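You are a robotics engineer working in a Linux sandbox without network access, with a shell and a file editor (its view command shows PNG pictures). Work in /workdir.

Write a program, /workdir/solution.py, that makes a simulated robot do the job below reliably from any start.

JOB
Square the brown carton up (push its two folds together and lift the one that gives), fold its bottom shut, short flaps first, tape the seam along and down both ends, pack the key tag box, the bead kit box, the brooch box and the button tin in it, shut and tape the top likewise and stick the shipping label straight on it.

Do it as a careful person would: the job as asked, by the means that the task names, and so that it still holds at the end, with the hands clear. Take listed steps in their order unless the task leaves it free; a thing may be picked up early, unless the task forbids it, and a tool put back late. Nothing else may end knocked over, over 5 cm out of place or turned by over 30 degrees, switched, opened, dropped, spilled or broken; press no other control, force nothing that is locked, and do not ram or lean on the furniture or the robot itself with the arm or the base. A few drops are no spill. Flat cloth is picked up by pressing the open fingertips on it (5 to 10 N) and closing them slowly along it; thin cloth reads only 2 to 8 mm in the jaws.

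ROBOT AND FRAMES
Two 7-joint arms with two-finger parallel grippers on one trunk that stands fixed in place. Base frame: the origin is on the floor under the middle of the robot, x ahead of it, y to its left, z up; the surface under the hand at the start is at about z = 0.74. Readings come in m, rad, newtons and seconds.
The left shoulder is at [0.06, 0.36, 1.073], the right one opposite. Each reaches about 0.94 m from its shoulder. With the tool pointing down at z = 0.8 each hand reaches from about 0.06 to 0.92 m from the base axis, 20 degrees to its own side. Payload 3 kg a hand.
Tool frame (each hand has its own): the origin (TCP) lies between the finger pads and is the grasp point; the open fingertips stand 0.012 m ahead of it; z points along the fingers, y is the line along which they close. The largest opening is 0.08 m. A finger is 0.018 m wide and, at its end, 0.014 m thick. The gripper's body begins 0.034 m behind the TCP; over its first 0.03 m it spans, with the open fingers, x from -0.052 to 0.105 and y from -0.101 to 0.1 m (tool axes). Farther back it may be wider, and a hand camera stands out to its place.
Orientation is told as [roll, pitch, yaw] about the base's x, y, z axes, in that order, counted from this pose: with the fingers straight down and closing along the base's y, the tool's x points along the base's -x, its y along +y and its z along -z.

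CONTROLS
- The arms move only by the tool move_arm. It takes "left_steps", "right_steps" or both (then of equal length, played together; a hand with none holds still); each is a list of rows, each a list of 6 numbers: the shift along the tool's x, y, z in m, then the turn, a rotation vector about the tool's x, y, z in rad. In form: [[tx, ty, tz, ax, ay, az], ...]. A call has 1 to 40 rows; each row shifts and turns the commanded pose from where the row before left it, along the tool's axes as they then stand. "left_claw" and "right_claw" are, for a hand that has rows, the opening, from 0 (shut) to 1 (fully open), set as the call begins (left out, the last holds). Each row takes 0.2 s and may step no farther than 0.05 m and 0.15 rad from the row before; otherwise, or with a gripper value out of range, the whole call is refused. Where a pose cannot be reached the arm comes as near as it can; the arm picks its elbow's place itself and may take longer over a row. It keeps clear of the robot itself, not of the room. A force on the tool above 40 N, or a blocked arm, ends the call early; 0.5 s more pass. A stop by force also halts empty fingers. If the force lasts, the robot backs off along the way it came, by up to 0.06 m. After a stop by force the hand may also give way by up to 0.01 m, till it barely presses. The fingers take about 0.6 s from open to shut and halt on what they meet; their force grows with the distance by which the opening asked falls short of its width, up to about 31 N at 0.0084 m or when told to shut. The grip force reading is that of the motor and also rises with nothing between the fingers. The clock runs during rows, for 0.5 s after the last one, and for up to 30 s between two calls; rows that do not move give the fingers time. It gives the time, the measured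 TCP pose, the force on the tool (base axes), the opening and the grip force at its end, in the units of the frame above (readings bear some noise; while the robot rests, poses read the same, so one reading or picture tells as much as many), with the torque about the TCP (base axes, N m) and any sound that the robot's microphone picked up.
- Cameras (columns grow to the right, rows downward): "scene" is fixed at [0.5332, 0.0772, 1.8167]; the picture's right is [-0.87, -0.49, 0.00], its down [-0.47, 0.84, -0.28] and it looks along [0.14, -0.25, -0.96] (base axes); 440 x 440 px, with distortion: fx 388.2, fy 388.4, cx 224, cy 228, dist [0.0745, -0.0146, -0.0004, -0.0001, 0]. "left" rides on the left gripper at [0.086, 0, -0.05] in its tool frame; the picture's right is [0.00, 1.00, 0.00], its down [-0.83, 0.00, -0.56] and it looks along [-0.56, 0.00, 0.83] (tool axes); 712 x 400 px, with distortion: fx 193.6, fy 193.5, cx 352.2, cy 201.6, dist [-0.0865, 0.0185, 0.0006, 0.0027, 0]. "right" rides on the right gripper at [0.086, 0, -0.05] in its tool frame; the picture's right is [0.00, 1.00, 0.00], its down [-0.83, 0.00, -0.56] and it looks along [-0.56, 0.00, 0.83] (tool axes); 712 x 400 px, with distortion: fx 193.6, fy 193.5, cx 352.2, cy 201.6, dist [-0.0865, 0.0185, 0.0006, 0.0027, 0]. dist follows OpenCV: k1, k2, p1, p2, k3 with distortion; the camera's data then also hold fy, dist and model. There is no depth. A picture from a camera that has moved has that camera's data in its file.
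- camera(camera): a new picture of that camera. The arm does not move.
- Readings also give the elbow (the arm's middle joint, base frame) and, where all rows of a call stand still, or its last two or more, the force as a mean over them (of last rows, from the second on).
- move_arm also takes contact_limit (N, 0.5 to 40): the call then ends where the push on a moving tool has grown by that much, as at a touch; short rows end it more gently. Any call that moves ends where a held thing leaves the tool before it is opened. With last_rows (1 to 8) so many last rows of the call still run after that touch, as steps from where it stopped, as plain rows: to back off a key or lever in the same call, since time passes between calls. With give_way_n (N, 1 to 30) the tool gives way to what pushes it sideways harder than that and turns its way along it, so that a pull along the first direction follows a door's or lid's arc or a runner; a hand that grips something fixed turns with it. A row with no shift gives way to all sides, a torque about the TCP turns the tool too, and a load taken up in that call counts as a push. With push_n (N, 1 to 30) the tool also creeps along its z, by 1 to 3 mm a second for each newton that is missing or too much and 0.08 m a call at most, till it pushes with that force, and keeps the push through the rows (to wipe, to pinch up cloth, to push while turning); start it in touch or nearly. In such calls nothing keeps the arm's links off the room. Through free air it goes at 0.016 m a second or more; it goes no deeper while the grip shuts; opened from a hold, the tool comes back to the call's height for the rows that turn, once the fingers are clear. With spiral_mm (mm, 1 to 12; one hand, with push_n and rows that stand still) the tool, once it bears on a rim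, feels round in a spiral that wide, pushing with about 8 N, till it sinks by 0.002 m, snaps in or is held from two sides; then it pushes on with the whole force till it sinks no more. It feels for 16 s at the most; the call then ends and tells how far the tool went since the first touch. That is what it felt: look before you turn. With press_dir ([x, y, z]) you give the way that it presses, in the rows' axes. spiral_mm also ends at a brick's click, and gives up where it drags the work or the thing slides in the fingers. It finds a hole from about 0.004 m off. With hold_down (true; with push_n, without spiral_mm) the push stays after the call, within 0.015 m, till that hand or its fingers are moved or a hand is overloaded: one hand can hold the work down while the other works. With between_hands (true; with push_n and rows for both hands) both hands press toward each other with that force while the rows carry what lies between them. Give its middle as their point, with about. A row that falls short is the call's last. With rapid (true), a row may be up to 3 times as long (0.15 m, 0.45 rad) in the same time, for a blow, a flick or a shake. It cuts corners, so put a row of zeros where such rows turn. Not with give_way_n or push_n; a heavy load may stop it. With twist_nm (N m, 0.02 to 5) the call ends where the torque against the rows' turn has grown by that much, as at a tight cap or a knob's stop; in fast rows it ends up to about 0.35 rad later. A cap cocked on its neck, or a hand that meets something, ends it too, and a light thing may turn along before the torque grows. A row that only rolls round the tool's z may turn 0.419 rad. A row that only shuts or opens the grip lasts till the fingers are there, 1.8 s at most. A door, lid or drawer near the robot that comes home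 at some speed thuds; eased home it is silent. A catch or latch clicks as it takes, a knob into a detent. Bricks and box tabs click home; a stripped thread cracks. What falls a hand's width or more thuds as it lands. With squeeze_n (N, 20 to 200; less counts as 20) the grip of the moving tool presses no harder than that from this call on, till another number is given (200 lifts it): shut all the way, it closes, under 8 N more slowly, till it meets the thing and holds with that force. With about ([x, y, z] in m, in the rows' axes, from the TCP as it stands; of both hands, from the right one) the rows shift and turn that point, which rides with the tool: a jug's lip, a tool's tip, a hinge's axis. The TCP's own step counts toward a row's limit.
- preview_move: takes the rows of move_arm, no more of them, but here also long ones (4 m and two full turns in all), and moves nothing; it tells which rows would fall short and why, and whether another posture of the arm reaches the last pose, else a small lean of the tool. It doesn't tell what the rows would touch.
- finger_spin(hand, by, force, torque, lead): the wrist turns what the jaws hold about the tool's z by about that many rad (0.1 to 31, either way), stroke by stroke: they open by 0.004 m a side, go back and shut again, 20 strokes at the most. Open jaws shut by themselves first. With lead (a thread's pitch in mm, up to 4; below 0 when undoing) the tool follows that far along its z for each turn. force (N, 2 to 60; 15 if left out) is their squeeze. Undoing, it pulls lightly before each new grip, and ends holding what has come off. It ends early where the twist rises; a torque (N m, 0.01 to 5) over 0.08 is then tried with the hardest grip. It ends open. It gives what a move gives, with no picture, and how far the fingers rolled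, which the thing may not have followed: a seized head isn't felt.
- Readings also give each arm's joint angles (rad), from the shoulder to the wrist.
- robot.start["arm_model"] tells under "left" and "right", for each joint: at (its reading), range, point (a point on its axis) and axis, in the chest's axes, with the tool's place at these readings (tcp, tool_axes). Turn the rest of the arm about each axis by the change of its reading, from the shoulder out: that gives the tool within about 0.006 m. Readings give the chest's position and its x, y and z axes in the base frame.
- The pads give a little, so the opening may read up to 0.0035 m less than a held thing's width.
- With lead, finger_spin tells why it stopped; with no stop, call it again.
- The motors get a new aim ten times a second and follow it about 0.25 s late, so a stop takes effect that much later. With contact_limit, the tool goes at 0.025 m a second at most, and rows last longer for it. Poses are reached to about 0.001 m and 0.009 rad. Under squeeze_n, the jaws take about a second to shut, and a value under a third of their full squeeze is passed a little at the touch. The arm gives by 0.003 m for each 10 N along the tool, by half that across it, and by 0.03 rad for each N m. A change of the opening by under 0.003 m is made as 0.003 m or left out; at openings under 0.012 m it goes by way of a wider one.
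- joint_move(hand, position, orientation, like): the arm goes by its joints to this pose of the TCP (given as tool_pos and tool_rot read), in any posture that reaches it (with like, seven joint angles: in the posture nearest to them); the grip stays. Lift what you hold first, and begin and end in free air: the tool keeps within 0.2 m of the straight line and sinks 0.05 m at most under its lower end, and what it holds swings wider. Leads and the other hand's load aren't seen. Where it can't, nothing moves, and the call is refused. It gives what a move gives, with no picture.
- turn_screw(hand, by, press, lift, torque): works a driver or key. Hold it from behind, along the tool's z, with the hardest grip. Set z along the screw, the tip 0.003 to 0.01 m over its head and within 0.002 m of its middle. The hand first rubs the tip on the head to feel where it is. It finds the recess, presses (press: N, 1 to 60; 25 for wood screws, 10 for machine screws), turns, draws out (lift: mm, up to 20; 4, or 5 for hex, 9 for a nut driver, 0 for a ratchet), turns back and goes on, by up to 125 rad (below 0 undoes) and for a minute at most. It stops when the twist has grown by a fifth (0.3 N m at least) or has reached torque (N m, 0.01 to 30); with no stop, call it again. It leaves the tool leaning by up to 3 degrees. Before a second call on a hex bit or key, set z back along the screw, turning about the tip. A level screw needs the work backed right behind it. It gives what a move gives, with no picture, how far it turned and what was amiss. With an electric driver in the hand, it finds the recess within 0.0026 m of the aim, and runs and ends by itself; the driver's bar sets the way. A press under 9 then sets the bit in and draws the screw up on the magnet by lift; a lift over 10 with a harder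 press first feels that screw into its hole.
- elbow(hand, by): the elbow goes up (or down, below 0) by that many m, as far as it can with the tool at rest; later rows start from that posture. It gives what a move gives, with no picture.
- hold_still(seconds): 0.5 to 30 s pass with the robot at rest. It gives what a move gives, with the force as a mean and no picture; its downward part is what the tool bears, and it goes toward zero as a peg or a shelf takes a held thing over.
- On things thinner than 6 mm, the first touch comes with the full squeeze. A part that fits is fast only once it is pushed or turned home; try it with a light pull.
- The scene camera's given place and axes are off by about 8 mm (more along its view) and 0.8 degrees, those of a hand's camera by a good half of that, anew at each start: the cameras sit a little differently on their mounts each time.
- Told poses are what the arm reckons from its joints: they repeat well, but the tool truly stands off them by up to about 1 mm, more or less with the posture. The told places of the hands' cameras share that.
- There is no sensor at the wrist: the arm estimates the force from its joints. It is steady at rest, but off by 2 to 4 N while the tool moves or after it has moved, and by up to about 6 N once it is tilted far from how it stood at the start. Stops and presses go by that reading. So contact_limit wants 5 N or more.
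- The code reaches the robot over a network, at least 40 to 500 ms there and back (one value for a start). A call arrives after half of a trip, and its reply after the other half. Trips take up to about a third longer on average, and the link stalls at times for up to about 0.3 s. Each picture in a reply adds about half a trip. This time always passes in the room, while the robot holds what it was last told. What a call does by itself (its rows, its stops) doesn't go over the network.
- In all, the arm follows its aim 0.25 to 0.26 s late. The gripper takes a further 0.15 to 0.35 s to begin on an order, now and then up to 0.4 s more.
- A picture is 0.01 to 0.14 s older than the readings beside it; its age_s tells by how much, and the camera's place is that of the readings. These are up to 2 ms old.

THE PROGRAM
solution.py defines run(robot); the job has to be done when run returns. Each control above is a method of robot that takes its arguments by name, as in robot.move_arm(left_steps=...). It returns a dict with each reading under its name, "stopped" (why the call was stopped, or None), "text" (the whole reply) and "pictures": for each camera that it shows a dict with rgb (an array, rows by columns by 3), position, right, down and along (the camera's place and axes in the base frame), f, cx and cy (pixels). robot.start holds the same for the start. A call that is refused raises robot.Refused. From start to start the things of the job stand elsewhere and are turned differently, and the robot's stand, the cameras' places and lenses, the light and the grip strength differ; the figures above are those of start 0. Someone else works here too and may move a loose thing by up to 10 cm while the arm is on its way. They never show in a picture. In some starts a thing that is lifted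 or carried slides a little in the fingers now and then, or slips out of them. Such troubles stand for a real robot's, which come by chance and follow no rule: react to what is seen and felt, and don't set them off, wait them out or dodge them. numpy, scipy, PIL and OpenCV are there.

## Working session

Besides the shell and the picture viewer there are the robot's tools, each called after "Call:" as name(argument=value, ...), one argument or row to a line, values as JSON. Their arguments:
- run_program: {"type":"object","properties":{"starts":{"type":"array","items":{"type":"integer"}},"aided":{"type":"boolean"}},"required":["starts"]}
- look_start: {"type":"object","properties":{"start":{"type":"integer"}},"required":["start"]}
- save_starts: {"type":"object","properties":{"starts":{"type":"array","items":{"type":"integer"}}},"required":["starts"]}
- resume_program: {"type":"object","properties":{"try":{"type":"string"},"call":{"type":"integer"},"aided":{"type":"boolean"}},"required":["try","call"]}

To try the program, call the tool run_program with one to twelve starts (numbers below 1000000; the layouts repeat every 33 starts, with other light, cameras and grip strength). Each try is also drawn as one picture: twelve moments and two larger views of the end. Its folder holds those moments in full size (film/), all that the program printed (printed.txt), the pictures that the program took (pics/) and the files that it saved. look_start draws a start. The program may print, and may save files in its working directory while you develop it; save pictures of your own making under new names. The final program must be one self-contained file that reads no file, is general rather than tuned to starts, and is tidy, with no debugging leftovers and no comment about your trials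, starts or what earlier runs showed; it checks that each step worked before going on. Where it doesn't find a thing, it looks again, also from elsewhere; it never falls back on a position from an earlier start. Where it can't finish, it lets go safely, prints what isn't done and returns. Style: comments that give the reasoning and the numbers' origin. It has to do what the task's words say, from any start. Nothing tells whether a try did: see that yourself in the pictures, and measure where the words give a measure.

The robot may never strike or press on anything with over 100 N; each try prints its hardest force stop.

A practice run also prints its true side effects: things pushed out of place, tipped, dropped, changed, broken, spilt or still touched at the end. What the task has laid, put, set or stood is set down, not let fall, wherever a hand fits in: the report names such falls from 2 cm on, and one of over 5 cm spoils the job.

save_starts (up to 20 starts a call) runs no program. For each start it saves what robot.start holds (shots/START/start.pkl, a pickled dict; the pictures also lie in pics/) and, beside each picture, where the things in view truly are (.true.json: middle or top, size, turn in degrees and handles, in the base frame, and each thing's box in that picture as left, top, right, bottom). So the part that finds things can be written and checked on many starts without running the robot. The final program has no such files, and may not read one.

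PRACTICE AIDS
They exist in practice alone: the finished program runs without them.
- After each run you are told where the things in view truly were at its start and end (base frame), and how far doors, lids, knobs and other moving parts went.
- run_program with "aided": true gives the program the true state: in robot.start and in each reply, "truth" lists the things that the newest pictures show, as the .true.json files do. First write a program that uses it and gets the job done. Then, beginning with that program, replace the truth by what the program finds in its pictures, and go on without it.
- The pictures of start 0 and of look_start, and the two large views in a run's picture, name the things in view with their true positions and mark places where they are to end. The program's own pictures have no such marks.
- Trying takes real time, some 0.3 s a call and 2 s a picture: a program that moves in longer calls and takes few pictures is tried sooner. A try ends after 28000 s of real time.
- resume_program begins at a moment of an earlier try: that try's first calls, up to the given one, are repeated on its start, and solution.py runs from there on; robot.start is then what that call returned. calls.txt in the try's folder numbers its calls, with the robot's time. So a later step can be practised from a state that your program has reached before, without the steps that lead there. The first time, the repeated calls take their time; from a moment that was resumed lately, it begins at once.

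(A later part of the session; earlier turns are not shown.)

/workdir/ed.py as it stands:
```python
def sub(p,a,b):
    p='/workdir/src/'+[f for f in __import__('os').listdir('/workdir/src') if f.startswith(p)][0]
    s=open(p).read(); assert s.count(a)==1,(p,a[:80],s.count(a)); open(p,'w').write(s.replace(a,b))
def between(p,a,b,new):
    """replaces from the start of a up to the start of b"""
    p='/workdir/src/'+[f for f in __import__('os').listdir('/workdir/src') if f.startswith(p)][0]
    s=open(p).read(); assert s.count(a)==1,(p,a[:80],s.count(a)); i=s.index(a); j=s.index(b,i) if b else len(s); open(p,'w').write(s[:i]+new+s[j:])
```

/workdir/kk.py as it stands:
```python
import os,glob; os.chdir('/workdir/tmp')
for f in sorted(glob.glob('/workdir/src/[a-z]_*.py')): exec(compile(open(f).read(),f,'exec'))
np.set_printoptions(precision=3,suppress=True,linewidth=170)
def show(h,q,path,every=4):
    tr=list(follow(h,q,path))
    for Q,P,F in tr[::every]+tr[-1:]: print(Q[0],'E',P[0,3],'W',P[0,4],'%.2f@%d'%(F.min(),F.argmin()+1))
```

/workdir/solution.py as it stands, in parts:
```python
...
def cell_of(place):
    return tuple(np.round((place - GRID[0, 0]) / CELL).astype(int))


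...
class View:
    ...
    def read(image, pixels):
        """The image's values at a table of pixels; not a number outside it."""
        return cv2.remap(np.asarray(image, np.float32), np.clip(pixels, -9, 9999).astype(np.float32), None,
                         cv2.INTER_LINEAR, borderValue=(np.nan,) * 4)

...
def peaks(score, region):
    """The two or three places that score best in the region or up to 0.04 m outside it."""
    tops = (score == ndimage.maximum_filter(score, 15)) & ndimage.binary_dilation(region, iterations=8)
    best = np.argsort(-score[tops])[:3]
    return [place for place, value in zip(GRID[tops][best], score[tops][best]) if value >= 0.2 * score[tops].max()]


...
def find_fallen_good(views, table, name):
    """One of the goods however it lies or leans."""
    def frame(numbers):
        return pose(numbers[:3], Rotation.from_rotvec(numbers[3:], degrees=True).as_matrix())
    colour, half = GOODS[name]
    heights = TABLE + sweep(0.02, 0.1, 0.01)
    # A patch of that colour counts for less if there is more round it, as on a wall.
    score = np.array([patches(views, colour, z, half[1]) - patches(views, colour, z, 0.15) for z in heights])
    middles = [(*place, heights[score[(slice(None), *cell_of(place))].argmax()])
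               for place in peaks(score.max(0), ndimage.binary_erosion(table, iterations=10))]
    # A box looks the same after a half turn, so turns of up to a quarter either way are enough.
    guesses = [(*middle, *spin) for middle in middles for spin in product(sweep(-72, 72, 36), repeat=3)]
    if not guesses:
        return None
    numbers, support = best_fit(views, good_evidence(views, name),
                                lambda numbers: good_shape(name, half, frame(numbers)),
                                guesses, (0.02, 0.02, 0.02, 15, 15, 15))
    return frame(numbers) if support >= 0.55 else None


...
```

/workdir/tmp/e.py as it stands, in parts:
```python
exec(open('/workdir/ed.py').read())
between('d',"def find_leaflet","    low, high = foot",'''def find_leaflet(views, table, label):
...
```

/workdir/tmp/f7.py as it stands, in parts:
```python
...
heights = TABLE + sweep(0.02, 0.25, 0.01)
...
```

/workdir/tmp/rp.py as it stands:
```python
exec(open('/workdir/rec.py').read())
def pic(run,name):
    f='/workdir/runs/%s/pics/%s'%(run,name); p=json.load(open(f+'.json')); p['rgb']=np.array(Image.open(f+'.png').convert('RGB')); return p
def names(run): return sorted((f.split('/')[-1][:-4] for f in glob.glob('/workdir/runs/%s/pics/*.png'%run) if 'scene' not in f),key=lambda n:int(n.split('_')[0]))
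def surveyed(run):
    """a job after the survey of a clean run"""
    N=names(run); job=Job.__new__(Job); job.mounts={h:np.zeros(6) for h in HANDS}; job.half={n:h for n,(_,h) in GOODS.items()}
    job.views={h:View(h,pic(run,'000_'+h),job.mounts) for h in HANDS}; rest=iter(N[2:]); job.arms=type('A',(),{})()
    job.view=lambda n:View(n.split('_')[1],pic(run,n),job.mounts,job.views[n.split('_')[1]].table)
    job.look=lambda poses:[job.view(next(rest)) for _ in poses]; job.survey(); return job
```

```bash
cd /workdir; cat src/c_poses.py
```

```text
# ---------------------------------------------------------------- the things, and how the hands meet them
# The flat carton's frame lies on the table under its middle: x runs from the fold that gives when it
# is lifted to the other fold, y toward the top flaps. The box's frame lies in its middle: x runs
# along the seam toward the right hand, z toward the flaps that are up. Sizes are the things' own.

LEN, WID, HGT, FLAP, CARD = 0.22, 0.15, 0.101, 0.075, 0.0035
END, SIDE, TOP = LEN / 2 + CARD, WID / 2 + CARD, HGT / 2 + CARD     # outer faces, from the box's middle
ON_FLAPS, ON_BOTTOM = TABLE + FLAP + HGT / 2, TABLE + 0.052         # heights of the standing box's middle
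FLAPS = {'right': (1, 0), 'left': (-1, 0), 'far': (0, 1), 'near': (0, -1)}      # outward, in the box's frame
WORK_YAW, TAPE_YAW, LABEL_YAW = -87, -53, -38       # headings of the seam at which the arms have most freedom
# Each of the goods has its colour and its half sizes; the fingers close along its y.
GOODS = {'bead kit box': ('purple', vec(0.0425, 0.024, 0.017)), 'brooch box': ('pink', vec(0.025, 0.03, 0.016)),
         'key tag box': ('green', vec(0.045, 0.0225, 0.014)), 'button tin': ('yellow', vec(0.0255, 0.0255, 0.014))}
LABEL, LABEL_HEIGHT = vec(0.057, 0.038), TABLE + 0.075      # its half sizes, and where it lies on the feeder
LABEL_GOAL, SLANTS = pose((0, -0.033, TOP)), (0, -12, 12, -25)      # on one long flap, as the leaflet shows it
SPIN_RANGE, DRAG_RANGE = (-124, -30), (-105, -45)      # headings that the line between the hands may have
DRAG_REACH = 0.125                      # half of the distance at which upright hands leave each other room
TIP = vec(-0.009, 0, 0.012)             # the fingertips' edge on the side away from the camera
FINGERTIP = vec(0, 0, 0.012)
OUTWARD = {'left': -1, 'right': 1}      # each hand's side, along the carton's x


def together(stages):
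    """Turns a list of poses for both hands into a path for each hand."""
    return {hand: [stage[hand] for stage in stages] for hand in stages[0]}


def rolled(frame, angle):
    return frame @ pose(rotation=turn((1, 0, 0), angle))


def leaning(lean, camera):
    """The fingers down and by `lean` toward the level direction `camera`, on which side the camera is."""
    return axes(vec(*camera, 0) * sind(lean) - UP * cosd(lean), vec(*camera, 0) * cosd(lean) + UP * sind(lean))


def drag_pose(hand, frame, height):
    """Shut fingertips `height` over the flat carton, on their side of the frame."""
    end = OUTWARD[hand]
    return frame @ placed((end * DRAG_REACH, 0, 2 * CARD + height), leaning(0, (end, 0)), FINGERTIP)


def fold_poses(flat, angle, press, rise=0., down=0.):
    """The hands on the two folds when the tube is open by `angle` and its lower wall rises by `rise`
    toward the left. They press `press` into the folds, and the right hand `down` along its wall."""
    span = LEN + 0.002
    foot = vec(span / 2 - WID / 2 * cosd(min(angle, 90)), 0, CARD)      # keeps the tube's middle in place
    wall = vec(cosd(angle - rise), 0, sind(angle - rise))
    left_fold = foot + span * vec(-cosd(rise), 0, sind(rise))
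    right_fold = foot + (WID - down) * wall
    # The left hand leans back before the rising wall, but keeps its camera higher than the goods. In the
    # end the wall lies against the hand's body, 0.043 m beside and 0.057 m behind the fingertips.
    back = np.clip(angle - 50, 0, 20)
    height = 0.018 * sind(back) + np.interp(angle, (45, 70), (0, 0.012))
    slope = cosd(angle) / sind(angle) if angle > 45 else 1.
    body = (height + 0.043 * sind(back) + 0.057 * cosd(back)) * slope - 0.043 * cosd(back) + 0.057 * sind(back)
    left = left_fold + vec(press - CARD * sind(angle) + min(height * slope, body), 0, height - CARD)
    # The right hand leans over the tube and hooks its fingers round the fold, to push it down as well.
    over = np.interp(angle, (35, 75), (0, 44))
    lap = np.interp(angle, (40, 70), (CARD, 0.009))
    right = right_fold + vec(CARD * sind(angle) - press, 0, 0.6 * CARD * sind(over))
    return {'left': flat @ placed(left, leaning(-back, (-1, 0)), TIP),
            'right': flat @ placed(right, leaning(over, (1, 0)), TIP - (0, 0, lap))}


def clamp_pose(hand, box, along, press, near):
    """A hand with its open fingertips end-on against its end wall, `along` from the middle toward the box's z,
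    where its camera is. Set across the wall's width, the four fingertips also hold the tube square. They
    slip if they lean much, so the wrist is only 10 degrees higher and `near` degrees nearer to the robot."""
    end, camera = OUTWARD[hand], box[:3, 2]
    lean = camera @ (10 * UP + near * np.cross(box[:3, 0], UP))
    # At 0.04 m from the middle, the hand's body clears the table while the box lies on its side.
    point = at(box, (end * (END - press + 0.009 * abs(sind(lean))), 0.04, along))
    return placed(point, axes(-end * cosd(lean) * box[:3, 0] - sind(lean) * camera, camera), FINGERTIP)


def roll_paths(hand, box, goal, along):
    """A hand's ways of clamping the box, taking it up, round its seam by a quarter turn and down to `goal`."""
    high = TABLE + np.hypot(SIDE, HGT / 2 + FLAP) + 0.025
    first, last = raised(box, high - box[2, 3]), raised(goal, high - goal[2, 3])
    way = [box] + [blend(first, last, share) for share in sweep(0, 1, 1 / 9)] + [goal]
    return [[clamp_pose(hand, box, along, -0.025, near)] + [clamp_pose(hand, T, along, 0.006, near) for T in way]
            + [clamp_pose(hand, goal, along, -0.02, near)] for near in (-8, 0, 8)]


def on_flap(flap, angle, radius):
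    """The point of the box that lies `radius` from a flap's crease when that is folded in by `angle`."""
    outward = vec(*FLAPS[flap], 0)
    crease = outward * (END - CARD / 2, SIDE - CARD / 2, 0) + UP * HGT / 2
    return crease + radius * (UP * cosd(angle) - outward * sind(angle))


def flap_pose(box, flap, angle, radius=FLAP + 0.0005, beside=0.):
    """The right hand's fingertips on the outside of a flap that is folded by `angle`: `radius` from its crease
    and then `beside` outward. They press down by 0.003 m, which is 8 N and keeps the light box in place."""
    outward = vec(*FLAPS[flap], 0)
    face = outward * cosd(angle) + UP * sind(angle)
    point = on_flap(flap, angle, radius) + face * CARD / 2 + outward * beside - UP * 0.003
    if outward[0]:
        # Leaning so, the hand with its camera fits between the upright long flaps down to 0.02 m under the rim.
        return box @ placed(point + (0, 0.013, -CARD), leaning(24, (0, 1)), TIP)
    # A lean lifts the camera over the far flap, which is folded first.
    return box @ placed(point, leaning(15 if flap == 'near' else 0, (0, 1)), FINGERTIP)


def brace_pose(box, height):
    """The right hand's open fingertips `height` over the edge of the upright right flap, leaning out of the way."""
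    return box @ placed(on_flap('right', 0, FLAP + height), leaning(-22, (1, 0)), FINGERTIP)


def opening_pose(box, angle):
    """The left hand's fingertips as they draw the near flap outward to `angle` (below 0): first by its edge,
    pressing on it, and farther round with their own edge on its inner face."""
    radius = np.interp(angle, (-115, -85, -50, 0), (0.068, 0.07, FLAP - 0.002, FLAP + 0.0005))
    lift = 0.009 * max(0., -cosd(angle) / sind(-angle)) if angle < -90 else 0.
    return box @ placed(on_flap('near', angle, radius) + (-0.062, 0, lift - 0.003), leaning(0, (0, -1)), FINGERTIP)


def raising_paths(box, rest, yaw):
    """The left hand's ways up with the near flap, from the angle at which that rests, and back. The fingers lean
    so that they can get under it."""
    def outside(angle, radius=0.064):
        return box @ placed(on_flap('near', angle, radius), turn(UP, yaw) @ leaning(-30, (0, -1)), FINGERTIP)
    under = outside(rest - 30, 0.11)
    return ([raised(under, 0.12), under] + [outside(angle) for angle in sweep(rest - 30, 10, 10)],
            [outside(angle) for angle in sweep(10, -40, 10)] + [outside(-40, 0.13)])


def spin_pose(hand, frame, reach):
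    """A hand with its open fingers against the wall that lies `reach` to its side of the frame. Only their
    flat sides grip, so the right hand stands upright; the left one leans out, to leave the wrists room."""
    end = OUTWARD[hand]
    lean, roll, depth = (2, 8, 0.022) if hand == 'right' else (-25, 0, 0.03)
    return frame @ placed((end * reach, 0, TOP - depth), turn((1, 0, 0), roll) @ leaning(lean, (end, 0)), TIP)


def hold_pose(box, height):
    """The left hand with one finger on each long flap, leaning away from where the gun comes."""
    return box @ placed((-0.09, 0, TOP + height), leaning(45, (1, 0)), TIP)


# The gun's frame lies in its middle: x from the handle to the roller, z up while it lies on the table.
# It is taken next to the roll, where the roller has the least leverage on the grip.
GUN_GRIP = pose((-0.04, -0.0165, 0), leaning(28, (1, 0)))
ROLLER, ROLLER_RADIUS, GUN_MIDDLE = vec(0.141, -0.05, 0), 0.012, 0.029
ROLL, ROLL_RADIUS, HANDLE = vec(0.038, 0.007, 0), 0.055, vec(-0.0865, -0.0165, 0)


def gun_pose(box, x, z, lean):
    """The gun with its roller's rim x beyond the box's end and z over its top, and its handle `lean` ahead."""
    rotation = axes((0, -1, 0), (sind(lean), 0, -cosd(lean)))
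    return box @ placed((END + ROLLER_RADIUS + x, 0, TOP + ROLLER_RADIUS + z), rotation, ROLLER)


def gun_grips():
    """Grips on the handle from its four sides and on the roll's faces, as far as they keep the hand off the gun.
    The plate on the gun's underside reaches back to x = -0.042, and only fingers from above pass beside it."""
    grips = [rolled(pose((x, HANDLE[1], 0)), side) @ pose(0.003 * UP, leaning(lean, (1, 0)))
             for x, side in ((-0.045, 0), (-0.07, 0), (-0.07, 90), (-0.07, 180), (-0.07, 270))
             for lean in (-20, 0, 28, 50)]
    rims = [level(*ROLL, way) for way in range(0, 360, 20)]
    grips += [rim @ pose((-0.036, 0, 0), axes((1, 0, 0), (0, 1, 0))) for rim in rims]
    return [grip for plain in grips for grip in (plain, plain @ level(0, 0, 0, 180))
            if clearance(gun_points(np.eye(4)), hand_boxes([grip])) > -0.005]


def laying_poses(home, spare):
    """The gun flat at home, or tipped up from there round the roll's rim and round the roller, for a hand that holds
    it from another side: tipped by less than 65 degrees, it sinks flat. One that lies upside down is first stood on
    its edge at the spare place, or at least laid there with its handle where the arm gets at it best."""
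    leans = [(home, roll) for roll in (-40, -52, 40, 52)] + [(spare @ level(0, 0, 0, yaw), -85) for yaw in (-45, 0, 45)]
    tipped = [frame @ about(ROLLER, (0, 1, 0), pitch) @ about((0, -0.06 * np.sign(roll), -GUN_MIDDLE), (1, 0, 0), roll)
              for frame, roll in leans for pitch in (0, 15, 30)]
    upside_down = rolled(spare @ level(0, 0, 0, 180), 180)
    return [home, upside_down] + [raised(gun, TABLE - gun_points(gun)[:, 2].min()) for gun in tipped]


def tape_way(box):
    """The gun's way: down beside the end wall, up it, round the corner without touching it, along the seam
    to beyond its middle, and up till the tape parts. The leans keep the roll off the box and the table."""
    return [gun_pose(box, *stage) for stage in (
        (0.04, 0.07, -56), (0.012, -0.064, -56), (0.006, -0.012, -56), (0, 0.01, -35), (-0.024, 0.008, -10),
        (-0.14, 0, -10), (-0.095, 0.11, -20))]


def packing_pose(box, y, height):
    """Where one of the goods lies across the box, with its middle at that y and that height over the table."""
    return box @ level(0, y, TABLE + height - box[2, 3], 90)


def pinch_pose(frame, x, z, pitch, slant):
    """Shut fingertips, one over the other, at x and z of a label's frame (x runs toward the end that isn't held).
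    Their pads slope down by `pitch`. Turning them in their own plane, by `slant`, doesn't bend the label."""
    ahead = vec(cosd(pitch), 0, -sind(pitch)) * cosd(slant) + (0, sind(slant), 0)
    return frame @ placed((x, 0, z), axes(ahead, (0, 1, 0)), FINGERTIP)


def peel_path(label, slant):
    """The lower finger goes under the end that the feeder holds out, and lifts it. The fingers shut at the fifth
    pose, where their pads line up with the place at which the label bends, 0.038 m from its end. Then it is drawn
    up. The pitch lets the hand's body clear the table."""
    return [pinch_pose(label, x, z, 42, slant) for x, z in (
        (-0.09, 0.13), (-0.09, 0.05), (-0.06, 0.013), (-0.038, 0.01), (-0.034, 0.015), (-0.02, 0.06), (-0.02, 0.14))]


def lay_path(goal, slant):
    """The label hangs at 50 degrees. Its free end is set down first, and the rest follows on an arc round it.
    The last two poses take the fingers away."""
    arc = [(LABEL[0] - 0.096 * cosd(angle), 0.096 * sind(angle), 42) for angle in (50, 42, 34, 26)]
    path = [pinch_pose(goal, *stage, slant)
            for stage in arc + [(-0.034, 0.028, 48), (-0.036, 0.019, 55), (-0.07, 0.02, 55), (-0.15, 0.1, 55)]]
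    return [raised(path[0], 0.06), raised(path[0], 0.01)] + path


def rub_pose(frame, x, z):
    """The right hand's open fingertips across a label that lies at that frame, leaning away from the left hand."""
    return frame @ placed((x, 0, z), leaning(-20, (1, 0)), (0.009, 0, 0.012))


def grasp_pose(half, spin, offset, depth, lean=0., tilt=0.):
    """The left hand on one of the goods, in its frame: `offset` from its middle toward the camera, with the
    fingertips `depth` under its top."""
    rotation = turn((1, 0, 0), tilt) @ leaning(lean, (-1, 0))
    return level(0, 0, 0, spin) @ pose((-offset, 0, half[2] + FINGERTIP[2] - depth), rotation)


def raking_path(top, lean, camera, way):
    """Fingertips that come down on a thing's top and draw it along by `way`. A hand that leans by 40 degrees
    reaches 0.13 m farther than an upright one."""
    touch = placed(top, leaning(lean, camera), TIP)
    return [shifted(touch, 0.06 * UP + way / 2), raised(touch, 0.02), raised(touch, 0.005), shifted(touch, way)]


def view_pose(target, azimuth, distance=0.42, lean=20):
    """A hand whose camera looks at the target from that far, toward `azimuth`. The target is 12 degrees over
    the picture's middle, where the fingers don't hide it."""
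    ahead = vec(cosd(azimuth), sind(azimuth), 0)
    eye = target - distance * (ahead * sind(lean + 22) - UP * cosd(lean + 22))
    return placed(eye, leaning(-lean, -ahead[:2]), (0.086, 0, -0.05))


def hand_points(opening):
    """Points on the outside of fingers, body, camera and wrist, in the tool's frame."""
    fingers = [(x, side * (opening / 2 + y), z) for x in (-0.01, 0.01) for side in (-1, 1)
               for y, z in ((0, 0.012), (0.014, 0.012), (0.02, -0.01), (0.026, -0.03))]
    body = [(x, y, z) for x, z in ((-0.032, -0.034), (0.032, -0.034), (-0.032, -0.1), (0.032, -0.1))
            for y in sweep(-0.1, 0.1, 0.025)]
    camera = [(x, y, z) for x, z in ((-0.052, -0.045), (0.065, -0.056), (0.101, -0.056), (0.11, -0.075))
              for y in (-0.025, 0, 0.025)]
    wrist = [(0.05 * cosd(a), 0.05 * sind(a), z) for a in range(0, 360, 45) for z in (-0.13, -0.19, -0.25)]
    return np.array(fingers + body + camera + wrist)


def hand_boxes(tools):
    """Body, camera and wrist of a hand at these poses, with the 0.01 m that the robot keeps its arms apart."""
    return [(T @ pose((x, 0, z)), half) for T in tools for x, z, half in (
        (0, -0.067, (0.045, 0.11, 0.045)), (0.05, -0.075, (0.07, 0.035, 0.035)), (0, -0.18, (0.06, 0.06, 0.09)))]


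def clearance(points, things):
    """How far the points keep from things that are given as boxes, by their frames and half sizes."""
    return min([1] + [np.min((np.abs(at(inv(frame), points)) - half).max(-1)) for frame, half in things])


def work_points():
    """Points of hands and carton where they come near the table, for work at the origin."""
    flat, upright, low = (level(0, 0, z, WORK_YAW) for z in (TABLE, ON_FLAPS, ON_BOTTOM))
    lying = rolled(raised(flat, SIDE), 90)
    tools = [T for angle in (0, 45, 90) for T in fold_poses(flat, angle, -0.012).values()]
    for hand in HANDS:
        tools += [clamp_pose(hand, box, along, press, 0) for press in (-0.025, 0.006) for box, along in
                  ((lying, 0.035), (lying, -0.02), (rolled(upright, 180), -0.02), (low, 0.035))]
        tools += [spin_pose(hand, level(0, 0, ON_BOTTOM, yaw), END + 0.025) for yaw in sweep(*SPIN_RANGE, 15)]
    return np.vstack([at(T, hand_points(0.04)) for T in tools] + [flat_points(flat)]
                     + [drum(flat, 0, np.hypot(END, SIDE) + 0.01, 0.001)])


def gun_points(gun):
    return np.vstack(gun_shape(gun) + [block(gun, HANDLE, (half, 0.011, 0.014)) for half in (0.013, 0.04)])


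def flat_points(flat):
    return at(flat, [(x, y, 0.005) for x in sweep(-0.187, 0.187, 0.04) for y in sweep(-0.126, 0.126, 0.04)])
```

```bash
cd /workdir; cat > tmp/e1.py <<'EOF'
exec(open('/workdir/ed.py').read())
sub('d',"""    middles = [(*place, heights[score[(slice(None), *cell_of(place))].argmax()])
               for place in peaks(score.max(0), ndimage.binary_erosion(table, iterations=10))]
""","""    inner = ndimage.binary_erosion(table, iterations=10)
    # Things beyond the table can show in the upper layers, so the lowest one has its own say.
    middles = [(*place, heights[score[(slice(None), *cell_of(place))].argmax()])
               for place in peaks(score.max(0), inner)] + [(*place, heights[0]) for place in peaks(score[0], inner)[:2]]
""")
EOF
python3 tmp/e1.py; cat src/*.py > solution.py; time python3 tmp/k118.py; cat tmp/ff.py | head -40; cat runs/144_start118/printed.txt
```

```text
('070', '075', '080') True [  0.619   0.002   0.753   4.561  -0.363 -63.116] 0.87 | from truth [  0.618   0.002   0.755  -2.604   4.384 -63.872] 0.88 | flat True 0.89
('095', '100', '103') True [  0.617   0.001   0.754   2.456  -1.069 116.004] 0.94 | from truth [  0.617   0.001   0.754   0.849   2.24  -63.954] 0.94 | flat True 0.97
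('107', '110', '115') True [  0.617   0.002   0.755  -0.796   2.849 -63.818] 0.88 | from truth [  0.617   0.002   0.755  -0.78    2.79  -63.887] 0.89 | flat True 0.85
('119', '123', '127') True [  0.617   0.001   0.754   0.667   2.155 -63.979] 0.93 | from truth [  0.617   0.001   0.754   0.731   2.075 -63.978] 0.94 | flat True 0.95
095 table [-0.07  0.01  4.92] side tint [array([-0.15, -0.23], dtype=float32), array([ 0.13, -0.16], dtype=float32), array([-0.06, -0.11], dtype=float32), array([ 0.13, -0.14], dtype=float32), array([-0.,  0.], dtype=float32), array([ 0., -0.], dtype=float32)]
100 table [-0.07  0.01  4.92] side tint [array([-0.15, -0.25], dtype=float32), array([ 0.02, -0.17], dtype=float32), array([-0.15, -0.23], dtype=float32), array([ 0.13, -0.14], dtype=float32), array([-0.  ,  0.01], dtype=float32), array([-0., -0.], dtype=float32)]
103 table [-0.07  0.01  4.92] side tint [array([ 0.11, -0.15], dtype=float32), array([-0.17, -0.16], dtype=float32), array([-0.14, -0.22], dtype=float32), array([ 0.14, -0.15], dtype=float32), array([-0.02, -0.  ], dtype=float32), array([0., 0.], dtype=float32)]
import os; os.environ['OMP_NUM_THREADS']=os.environ['OPENBLAS_NUM_THREADS']='1'
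exec(open('/workdir/rec.py').read())
cv2.setNumThreads(1)
SUP=[0]
_fit=fit
def fit(*a,**k):
    r=_fit(*a,**k); SUP[0]=r[1]; return r
def one(run):
    out=[]
    try: R=load(run)
    except Exception as e: return []
    n=0
    for k,r in enumerate(R):
        if r['name']!='find_fallen_good': continue
        table,name=r['args']; t=r['truth'].get(name)
        if t is None or t['tilt']>150 and 'tin' in name: continue
        n+=1
        if n>(5 if '133' in run else 14): break
        try: V=views(r)
        except Exception: continue
        F=find_fallen_good(V,table,name)
        def txt(F): return 'NONE' if F is None else 'e%.0f z%s'%(1000*np.linalg.norm(F[:3,3]-t['centre']),np.round(np.degrees(np.arccos(abs(F[2,2])))))
        out.append('%s %d %s tilt %d | old %s | new %s s%.2f'%(run,k,name,t['tilt'],txt(r['res']),txt(F),SUP[0]))
    return out
if __name__=='__main__':
    from multiprocessing import Pool
    runs=[d.split('/')[-1] for p in sys.argv[1:] for d in sorted(glob.glob('/workdir/runs/%s_*'%p))]
    for o in Pool(2).imap(one,runs):
        for l in o: print(l,flush=True)
Trouble in making room: the key tag box is not in the hand
Trouble in making room: what was held has left the hand
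Trouble in making room: the key tag box is not to be seen
Trouble in making room: the key tag box is not to be seen
Trouble in making room: the key tag box is not to be seen
Trouble in making room: the key tag box is not to be seen
Not done: making room, squaring the carton up, standing it bottom up, folding the bottom, taping the bottom, turning it over, packing, folding the top, taping the top, labelling.
real	0m45.745s
user	0m43.949s
sys	0m0.293s
```

```bash
cd /workdir; cat rec.py | head -40; ls runs | tail -60; ls runs/144_start116 | head; cat runs/144_start116/printed.txt
```

```text
exec(open('/workdir/kk.py').read())
import pickle,sys,json,re
from PIL import Image
def load(run,skips=range(4)):
    """records of a run, each with its Views"""
    d=glob.glob('/workdir/runs/%s'%run)[0]; R=pickle.load(open(d+'/record.pkl','rb'))
    files=sorted(glob.glob(d+'/pics/*.png'),key=lambda f:int(f.split('/')[-1].split('_')[0]))
    later=[f for f in files if not f.split('/')[-1].startswith('000')]
    total=max(k for r in R for k in r['ordinals'])
    hands=[(k,p[1]) for r in R for p,k in zip(r['pics'],r['ordinals']) if p[0]]
    for skip in skips:
        if all(k+skip<len(later) and h in later[k+skip].split('/')[-1] for k,h in hands): break
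    later=later[skip:]
    order=sorted({p for r in R for p in r['pics'] if p[0]})
    name={}
    for r in R:
        for p,k in zip(r['pics'],r.get('ordinals',[])): 
            if p[0]: name[p]=later[k]
    for k,p in enumerate(order): name.setdefault(p,later[k] if k<len(later) else None)
    cache={}
    for r in R:
        r['files']=[name[p] if p[0] else d+'/pics/000_%s.png'%p[1] for p in r['pics']]
    return R
def views(r):
    out=[]; m={h:x.copy() for h,x in r['mounts'].items()}
    for f,(n,h) in zip(r['files'],r['pics']):
        assert h in f,(f,h)
        p=json.load(open(f[:-4]+'.json')); p['rgb']=np.array(Image.open(f).convert('RGB')); out.append(View(h,p,m,r['tables'][h]))
    return out
def overlay(v,ev,solids,pad=25,scale=4):
    uv=v.pixels(np.vstack(solids)); x0,y0=np.maximum(uv.min(0).astype(int)-pad,0); x1,y1=np.minimum(uv.max(0).astype(int)+pad,(712,400))
    b=cv2.applyColorMap(np.clip(ev*200,0,255).astype(np.uint8),cv2.COLORMAP_TURBO)[y0:y1,x0:x1,::-1] if ev.ndim==2 else ev[y0:y1,x0:x1]
    b=cv2.resize(b,None,fx=scale,fy=scale,interpolation=0)
    for p in v.pixels(v.outline(solids)[0]@np.vstack(solids)): cv2.circle(b,tuple(((p+0.5-(x0,y0))*scale).astype(int)),2 if scale>2 else 1,(255,255,255),-1)
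    return b
def sheet(ims,cols,name='a.png'):
    h=max(i.shape[0] for i in ims); w=max(i.shape[1] for i in ims); o=np.zeros((h*((len(ims)+cols-1)//cols),w*cols,3),np.uint8)
    for k,i in enumerate(ims): o[h*(k//cols):h*(k//cols)+i.shape[0],w*(k%cols):w*(k%cols)+i.shape[1]]=i
    Image.fromarray(o).save(name)
124_start14
125_start14
126_start14
127_start14
128_start14
129_start14
129_start15
129_start16
129_start17
129_start5
129_start8
130_start13
130_start20
130_start21
130_start23
130_start25
130_start26
130_start28
130_start29
130_start30
130_start31
130_start32
130_start4
131_start31
132_start31
133_start19
133_start21
133_start23
133_start27
133_start28
133_start30
133_start31
133_start9
134_start21
135_start21
136_start21
137_start100
137_start101
137_start102
137_start103
138_start104
138_start105
138_start106
138_start107
138_start108
139_start105
140_start109
140_start110
140_start111
140_start112
140_start113
141_start108
141_start112
142_start108
143_start112
144_start114
144_start115
144_start116
144_start117
144_start118
calls.txt
film
film.png
pics
printed.txt
solution.py
Trouble in taping the bottom: what was held has left the hand
Trouble in taping the bottom: stopped in row 21 (right hand): the arm was blocked (forearm on something outside); the commanded pose is now the measured one
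Trouble in taping the bottom: stopped in row 20 (right hand): the arm was blocked (hand on something outside); the commanded pose is now the measured one
Trouble in taping the bottom: the tape gun does not come back to its place
Trouble in labelling: the label does not lie straight on the box
Trouble in labelling: the label does not lie straight on the box
Trouble in labelling: the label does not lie straight on the box
Trouble in labelling: the label does not lie straight on the box
Not done: labelling.
```

```bash
cd /workdir; cat tmp/l116.py; sed -n 1080,1135p runs/144_start116/calls.txt | cut -c1-260
```

```text
exec(open('/workdir/tmp/rp.py').read())
from PIL import ImageDraw
runs=['144_start116','144_start114','144_start115','144_start117','140_start109','140_start110','140_start111','140_start112','140_start113']
o=Image.new('RGB',(5*380,2*500))
for i,run in enumerate(runs):
    N=names(run); hs=[n.split('_')[1][0] for n in N]; k=max(j for j in range(len(N)-3) if ''.join(hs[j:j+4])=='llrl')
    if '116' in run: k=N.index('1161_left')
    a,b=pic(run,N[k]),pic(run,N[k+1])
    im=Image.fromarray(b['rgb']).rotate(180).crop((304,90,418,240)).resize((380,500),Image.LANCZOS)
    ImageDraw.Draw(im).text((4,4),run+' '+N[k+1]+' right %s'%np.round(b['right'],2),fill=(255,255,0)); o.paste(im,((i%5)*380,(i//5)*500))
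im=Image.fromarray(pic('144_start116','1190_left')['rgb']).rotate(180).crop((350,70,510,280)).resize((380,500),Image.LANCZOS); o.paste(im,(4*380,500))
o.save('/workdir/tmp/o.png')
1080 2495.8 s move_arm
1081 2497.6 s move_arm
1082 2500.9 s move_arm
1083 2503.5 s move_arm
1084 2504.8 s move_arm
1085 2505.1 s camera
1086 2505.4 s camera
1087 2506.6 s move_arm
1088 2512.0 s joint_move
1089 2513.0 s move_arm
1090 2515.9 s move_arm
1091 2517.5 s move_arm
1092 2517.7 s camera
1093 2520.0 s move_arm
1094 2523.5 s move_arm
1095 2525.3 s move_arm
1096 2530.6 s move_arm
1097 2530.8 s camera
1098 2535.5 s move_arm
1099 2539.5 s move_arm
1100 2543.1 s move_arm
1101 2544.8 s move_arm
1102 2548.4 s move_arm
1103 2549.6 s move_arm
1104 2550.9 s move_arm
1105 2552.3 s move_arm
1106 2553.7 s move_arm
1107 2555.0 s move_arm
1108 2556.6 s move_arm
1109 2559.1 s move_arm
1110 2561.5 s move_arm
1111 2563.0 s move_arm
1112 2566.0 s joint_move
1113 2567.6 s move_arm
1114 2576.3 s move_arm
1115 2579.8 s move_arm
1116 2583.4 s move_arm
1117 2584.8 s move_arm
1118 2585.0 s camera
1119 2585.4 s camera
1120 2588.9 s move_arm
1121 2590.6 s move_arm
1122 2591.5 s move_arm
1123 2594.1 s joint_move
1124 2597.4 s move_arm
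1125 2599.2 s move_arm
1126 2599.4 s camera
1127 2599.7 s camera
1128 2600.9 s move_arm
1129 2606.4 s joint_move
1130 2607.4 s move_arm
1131 2608.6 s move_arm
1132 2609.5 s move_arm
1133 2609.8 s camera
1134 2610.1 s camera
1135 2612.9 s move_arm
```

```bash
cd /workdir; cat mk.sh; cat tmp/mkstate.py; ls dev; cat dev/d0.py 2>/dev/null | head -80; cat tmp/rp.py
```

```text
#!/bin/bash
# mk.sh [last step] [run_dir step] [extra dev file]: builds a development solution.py
cd /workdir
python3 - "$@" <<'PY'
import sys,glob,base64,zlib,pickle,ast
a=sys.argv[1:]; last=int(a[0]) if a else 99; state=''
if len(a)>2:
    f=glob.glob('runs/%s*/state_%02d.pkl'%(a[1],int(a[2])))[0]; raw=open(f,'rb').read(); state=base64.b64encode(zlib.compress(raw)).decode()
    print('resume',f.split('/')[1],'call',pickle.loads(raw)['n'])
s=''.join(open(f).read() for f in sorted(glob.glob('src/*.py'))+['dev/hooks.py','dev/drive.py']+a[3:])+'LAST=%d\nSTATE=%r\n'%(last,state)
ast.parse(s); open('solution.py','w').write(s)
PY
exec(open('/workdir/tmp/rp.py').read())
job=surveyed('138_start105'); S=pickle.load(open('/workdir/runs/133_start21/state_05.pkl','rb'))
d={k:v for k,v in job.__dict__.items() if k not in('views','arms','view','look')}
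d.update(flat=None,site=vec(0.585,-0.11),box=level(0.584,-0.111,ON_FLAPS,-53),bottom=0,flaps=vec(88,88,52,52),former=[],gun_state='astray')
for n,p in (('key tag box',(0.694,0.213,-10)),('bead kit box',(0.506,0.32,0)),('brooch box',(0.581,0.24,0)),('button tin',(0.478,0.22,0))): d['goods'][n]=level(*p[:2],d['goods'][n][2,3],p[2])
S.update(job=d,tables=[job.views[h].table for h in HANDS],n=529); pickle.dump(S,open('/workdir/runs/138_start105/state_05.pkl','wb'))
aik.py
cam.py
core.py
dA.py
dB.py
dC.py
dT.py
dT2.py
drive.py
drops.py
e1.py
e10.py
e11.py
e12.py
e13.py
e14.py
e15.py
e16.py
e17.py
e18.py
e19.py
e2.py
e20.py
e21.py
e22.py
e23.py
e24.py
e25.py
e26.py
e3.py
e4.py
e5.py
e6.py
e7.py
e8.py
e9.py
gd.py
hooks.py
kin.py
lab.py
lib0.py
ph.py
plan.py
probe.py
q1.py
q2.py
q3.py
s1.py
trace.py
x1.py
x2.py
x3.py
x4.py
x5.py
x6.py
x7.py
x8.py
exec(open('/workdir/rec.py').read())
def pic(run,name):
    f='/workdir/runs/%s/pics/%s'%(run,name); p=json.load(open(f+'.json')); p['rgb']=np.array(Image.open(f+'.png').convert('RGB')); return p
def names(run): return sorted((f.split('/')[-1][:-4] for f in glob.glob('/workdir/runs/%s/pics/*.png'%run) if 'scene' not in f),key=lambda n:int(n.split('_')[0]))
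def surveyed(run):
    """a job after the survey of a clean run"""
    N=names(run); job=Job.__new__(Job); job.mounts={h:np.zeros(6) for h in HANDS}; job.half={n:h for n,(_,h) in GOODS.items()}
    job.views={h:View(h,pic(run,'000_'+h),job.mounts) for h in HANDS}; rest=iter(N[2:]); job.arms=type('A',(),{})()
    job.view=lambda n:View(n.split('_')[1],pic(run,n),job.mounts,job.views[n.split('_')[1]].table)
    job.look=lambda poses:[job.view(next(rest)) for _ in poses]; job.survey(); return job
```

```bash
cd /workdir; cat dev/hooks.py dev/drive.py; cat dev/lab.py | head -60
```

```text
import pickle, json, time
LOG=open('log.txt','a')
def fmt(x):
    if isinstance(x,np.ndarray): return '['+' '.join(('%.4f'%v).rstrip('0').rstrip('.') for v in x.ravel())+']'
    if isinstance(x,float): return '%.4g'%x
    return str(x)
def log(*a):
    print(*[fmt(x) for x in a],file=LOG); LOG.flush()
class Proxy:
    """logs each call"""
    def __init__(s,robot,base=0):
        s.r=robot; s.start=robot.start; s.Refused=robot.Refused; s.n=base; s.k=0; s.truth={}; s.fresh=[]; s.note(robot.start); s.quiet=False
    def note(s,r):
        if r.get('truth') is not None:
            s.fresh=[t['name'].replace('brown carton ','') for t in r['truth']]
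            for n,t in zip(s.fresh,r['truth']): s.truth[n]=t
    def __getattr__(s,name):
        def f(**kw):
            try: r=getattr(s.r,name)(**kw)
            except s.Refused as e:
                log('  REFUSED',name,str(e)[:200]); s.n+=1; raise
            s.n+=1
            if name=='camera': s.k+=1; s.note(r); return r
            if name=='preview_move': return r
            hs=[h for h in HANDS if h+'_steps' in kw or kw.get('hand')==h]
            out='#%d t%.0f %s'%(s.n,r['time_s'],'' if name=='move_arm' else name)
            for h in hs:
                out+=' %s %s F%s w%.4f'%(h[0].upper(),fmt(np.round(r[h+'_tool_pos'],3)),fmt(np.round(r[h+'_contact_force'],1)),r[h+'_width'])
                out+=' q'+fmt(np.round(r[h+'_joint angles'],2))
            extra=[l for l in r['text'].split('\n') if l and not l.startswith(('time_s','left','right','chest','stops so far'))]
            log(out,('>> '+' | '.join(extra)[:200]) if extra else '')
            return r
        return f
    def tell(s,c='scene',tag=''):
        s.camera(camera=c); T=s.truth; out=[]
        for n in s.fresh:
            if 'now' in T[n]: out.append('%s=%.0f'%(''.join(w[0] for w in n.split()),T[n]['now']))
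        out.sort()
        for n in ('brown carton','red tape gun'):
            if n in s.fresh: out.append('%s %s yaw %s tilt %s'%(n.split()[-1],T[n]['centre'],T[n]['yaw'],T[n]['tilt']))
        log('  TRUTH#%d'%s.n,tag,' '.join(out))
import base64, zlib, traceback, sys
P=None; RECORD=[]; SUP=[0]; USE_TRUTH=False
def _wrapfit():
    global fit
    f=fit
    def g(*a,**k):
        r=f(*a,**k); SUP[0]=r[1]; return r
    fit=g
_wrapfit()
_picture=Job.picture
def picture(self,hand):
    v=_picture(self,hand); v.n=P.n; v.k=P.k-1; v.truth={n:P.truth[n] for n in P.fresh}; return v
Job.picture=picture
def seen_truth(views):
    T={}
    for v in views: T.update(getattr(v,'truth',{}))
    return T
def record(name,views,args,res):
    RECORD.append(dict(name=name,ordinals=[getattr(v,'k',0) for v in views],pics=[(getattr(v,'n',0),v.hand) for v in views],mounts={h:m.copy() for h,m in views[0].mounts.items()},tables={v.hand:v.table for v in views},args=args,res=res,truth=seen_truth(views)))
    pickle.dump(RECORD,open('record.pkl','wb'))
def errtext(F,c,yaw,per):
    if F is None: return 'NONE s%.2f'%SUP[0]
    return 'e %.1f %.1f %.1f s%.2f'%(*(1000*(F[:2,3]-np.array(c[:2]))),wrap(heading(F[:3,0])-yaw,per),SUP[0])
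def rigid(fname,truthof):
    f=globals()[fname]
    def g(views,table,*a,**k):
        F=f(views,table,*a,**k); t=truthof(seen_truth(views),*a); record(fname,views,(a,k),F)
        log('  SEE#%d'%P.n,fname[5:],*a[:1]*(fname=='find_good'),'at',None if F is None else np.round(np.r_[F[:2,3],heading(F[:3,0])],3),errtext(F,*t) if t else 's%.2f'%SUP[0])
        return F
    globals()[fname]=g
def t_flat(T):
    if 'brown carton' in T: t=T['brown carton']; return at(level(*t['centre'],t['yaw']),(0.075,0,0)),t['yaw'],360
def t_named(n,add=0,per=360):
    return lambda T:(T[n]['centre'],T[n]['yaw']+add,per) if n in T else None
rigid('find_flat',lambda T,*a:t_flat(T)); rigid('find_gun',t_named('red tape gun')); rigid('find_label',t_named('shipping label',90))
rigid('find_good',lambda T,n,h:t_named(n,90*('brooch' in n),180 if 'tin' not in n else 1e-3)(T))
_ffg=find_fallen_gun
def find_fallen_gun(views,table):
    F=_ffg(views,table); record('find_fallen_gun',views,(table,),F); t=seen_truth(views).get('red tape gun')
    log('  SEE#%d'%P.n,'fallen','NONE' if F is None else '%s ypr %s'%(fmt(np.round(F[:3,3],3)),fmt(np.round(Rotation.from_matrix(F[:3,:3]).as_euler('ZYX',degrees=True)))),'s%.2f'%SUP[0],'true',t and (t['centre'],t['yaw'],t['tilt']))
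    return F
_ffo=find_fallen_good
def find_fallen_good(views,table,name):
    F=_ffo(views,table,name); record('find_fallen_good',views,(table,name),F); t=seen_truth(views).get(name)
    log('  SEE#%d'%P.n,'fallen',name,'NONE' if F is None else '%s x %s z %s'%(fmt(np.round(F[:3,3],3)),fmt(np.round(F[:3,0],2)),fmt(np.round(F[:3,2],2))),'s%.2f'%SUP[0],'true',t and (t['centre'],t['yaw'],t['tilt']))
    return F
_way_home=Job.way_home
def way_home(self,gun,turning):
    p=_way_home(self,gun,turning)
    if p is None: log('  PLAN none')
    else:
        g=inv(gun)@p[1]; L=inv(self.gun)@p[-2]@inv(g); log('  PLAN grip',np.round(g[:3,3],3),'z',np.round(g[:3,2],2),'laid ypr',np.round(Rotation.from_matrix(L[:3,:3]).as_euler('ZYX',degrees=True)))
    return p
Job.way_home=way_home
def t_box(T,guess):
    c={n:np.array(T[n]['centre']) for n in ('brown carton','back wall','left wall','right wall') if n in T}
    if 'brown carton' in c and 'back wall' in c: m=(c['brown carton']+c['back wall'])/2
    elif 'left wall' in c and 'right wall' in c: m=(c['left wall']+c['right wall'])/2
    else: return None
    u=np.array(T['back wall']['pivot'])-c['back wall'] if 'back wall' in T else turn(UP,T['brown carton']['yaw'])[:,0] if 'brown carton' in T else c['right wall']-c['left wall']
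    g=heading(guess[:3,0]); B=level(*m,g+wrap(heading(u)-g,180)); fl={}
    for n,t in T.items():
        if n.endswith('flap'):
            p=at(inv(B),t['pivot'])
            if p[2]>0.03: fl[max(FLAPS,key=lambda f:np.dot(FLAPS[f],p[:2]/(END,SIDE)))]=t['now']
    walls=[T[n]['now'] for n in ('left wall','back wall','right wall') if n in T]
    return B,[fl.get(f,np.nan) for f in FLAPS],walls
_find_carton=find_carton
def find_carton(views,frame_of,guess,upper,lower):
    res=_find_carton(views,frame_of,guess,upper,lower); t=t_box(seen_truth(views),guess); lying=frame_of(guess,0)[2,2]<0.5
    record('find_carton',views,(lying,guess,np.array(upper),lower),res); upper=upper[0]
    out='NONE s%.2f'%SUP[0] if res is None else 'at %s skew %.0f flaps %s'%(fmt(np.round(np.r_[res[0][:2,3],heading(res[0][:3,0])],3)),res[1],fmt(np.round(res[2])))
    if t:
        B,fl,walls=t; out+=' '+errtext(None if res is None else res[0],B[:3,3],heading(B[:3,0]),180)+' true z%.3f %s walls %s'%(B[2,3],fmt(np.round(fl)),fmt(np.round(walls)))
        if USE_TRUTH:
            good=level(*B[:2,3],guess[2,3],heading(B[:3,0]))
            if res is None or distance(res[0],good)>0.004 or angle_between(res[0],good)>3: out+=' USED TRUTH'; res=(good,0,np.array(upper,float))
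            if not lying: res=(res[0],res[1],np.where(np.isfinite(fl),fl,upper))
    elif res is not None: out+=' s%.2f'%SUP[0]
    log('  SEE#%d'%P.n,'tube' if lying else 'box',out)
    return res
def logged(fname,text):
    f=globals()[fname]
    def g(view,*a):
        r=f(view,*a); V=[view] if isinstance(view,View) else list(view); record(fname,V,a,r); log('  CHECK#%d'%P.n,fname,text(view,r,*a)); return r
    globals()[fname]=g
def _t(views,r,box,line):
    points = at(box, [[(x, y+a, z) for x, z in line] for y in (-0.009, 0.009, -0.05, 0.05) for a in sweep(-0.006,0.006,0.002)])
    reds = [view.read(view.tint[..., 0], view.pixels(points)).reshape(4,-1,len(line)).mean(1) for view in views]
    d=np.nanmax([red[:2]-red[2:] for red in reds],0)
    return '%s %+d share %.2f diff %s'%('seam' if len(reds)>1 else 'wall',np.sign(line[-1][0]),r,fmt(np.round(d.min(0).astype(float),2)))
logged('tape_on',_t)
logged('in_box',lambda view,r,box,name:'%s %d'%(name[:4],r))
logged('on_feeder',lambda view,r,label:'%s %.2f'%(r,np.nanmedian(view.read(view.light,view.pixels(at(label,[[(x,y,0) for x in sweep(-0.02,0.05,0.005)] for y in sweep(-0.03,0.03,0.005)]))))))
logged('find_stuck_label',lambda V,r,goal:'NONE s%.2f'%SUP[0] if r is None else 'off %s %.1f s%.2f'%(fmt(np.round((inv(goal)@r)[:2,3],3)),heading((inv(goal)@r)[:3,0]),SUP[0]))
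_run_tape=Job.run_tape
def gun_in_hand(self,tag):
    P.camera(camera='right')
    if 'red tape gun' in P.fresh:
        t=P.truth['red tape gun']; G=self.arms.measured('right')@inv(GUN_GRIP)
        log('  INHAND#%d'%P.n,tag,np.round(1000*at(inv(G),t['centre']),1),'tilt',t['tilt'],'told %.1f'%np.degrees(np.arccos(G[2,2])))
def run_tape(self):
    gun_in_hand(self,'before'); _run_tape(self); gun_in_hand(self,'after')
Job.run_tape=run_tape
def save_state(job,k):
    d={n:v for n,v in job.__dict__.items() if n not in ('robot','arms','views')}
    pickle.dump(dict(job=d,tables=[v.table for v in job.views.values()],aim=job.arms.aim,now={k:v for k,v in job.arms.now.items() if k not in('pictures','truth')},n=P.n,step=k),open('state_%02d.pkl'%k,'wb'))
def restore(robot):
    global P
    S=pickle.loads(zlib.decompress(base64.b64decode(STATE))) if STATE else None
    P=Proxy(robot,S['n'] if S else 0)
    if S:
        job=Job.__new__(Job); job.__dict__.update(dict(leaflet=[],former=[],inside={},gun_state='at home',missed=[],handled=None,half={n:h for n,(_,h) in GOODS.items()})); job.__dict__.update(S['job']); job.robot=P; P.start=S['now']; job.arms=Arms(P); job.arms.aim=S['aim']; job.arms.fixtures=job.fixtures() if S['step'] else []; job.__dict__.setdefault('needed',work_points()+(*job.site,0))
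        job.views={h:type('V',(),dict(table=t)) for h,t in zip(HANDS,S['tables'])}
        for h in HANDS: job.picture(h)
    else: job=Job(P)
    return job,S
def run(robot):
    job,S=restore(robot)
    for k,(name,step) in enumerate(job.steps()):
        if S and k<S['step'] or k>LAST: continue
        save_state(job,k); log('STEP',k,name,'call',P.n,'t%.0f'%job.arms.now['time_s'],'site',job.site)
        def watched():
            try: step()
            except Exception as e:
                log('FAILED',name,repr(e)[:120],' < '.join('%s:%d'%(f.name,f.lineno) for f in traceback.extract_tb(e.__traceback__)[::-1][:5])); P.tell('scene'); FAILS.extend([k]*(not isinstance(e,Slipped)))
                if FAILS.count(k)>=GIVE_UP or not isinstance(e,Trouble): raise SystemError(repr(e)[:100])
                raise
        try:
            if not job.attempt(name,watched): log('GAVE UP'); return
        except SystemError as e:
            log('GAVE UP'); print('GAVE UP',name,e); return
        if k==0: log('  mounts',*[np.round(m*(1e3,1e3,1e3,57.3,57.3,57.3),2) for m in job.mounts.values()],'front %.3f'%job.front,*[np.round(np.r_[at(F,(-.15,0,-.2))[:2],h[1]],3) for F,h in job.leaflet])
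    save_state(job,min(k,LAST)+1); log('DONE t%.0f'%job.arms.now['time_s'])
FAILS=[]; GIVE_UP=3
def print(*a,**k):
    import builtins
    builtins.print(*([x[:110] if isinstance(x,str) else x for x in a] if 'file' not in k else a),**k)
_mv=Arms.move; ON=[0]
def mv(self,paths,*a,**k):
    if ON[0] and 'left' in paths and isinstance(paths['left'],list) and len(paths['left'])==6:
        for T in paths['left']: mv(self,{'left':T},*a,**k)
        return False
    r=_mv(self,paths,*a,**k)
    if ON[0] and 'left' in paths and ON[0]<14:
        ON[0]+=1; P.camera(camera='left'); t=P.truth.get('shipping label'); log('   pic',P.n,'aim',np.round(self.aim['left'][:3,3],4),'shipping label' in P.fresh and (t['centre'],t['yaw'],t['tilt']))
    return r
Arms.move=mv
_of=on_feeder
def on_feeder(*a):
    ON[0]=1; return _of(*a)
GIVE_UP=1
```

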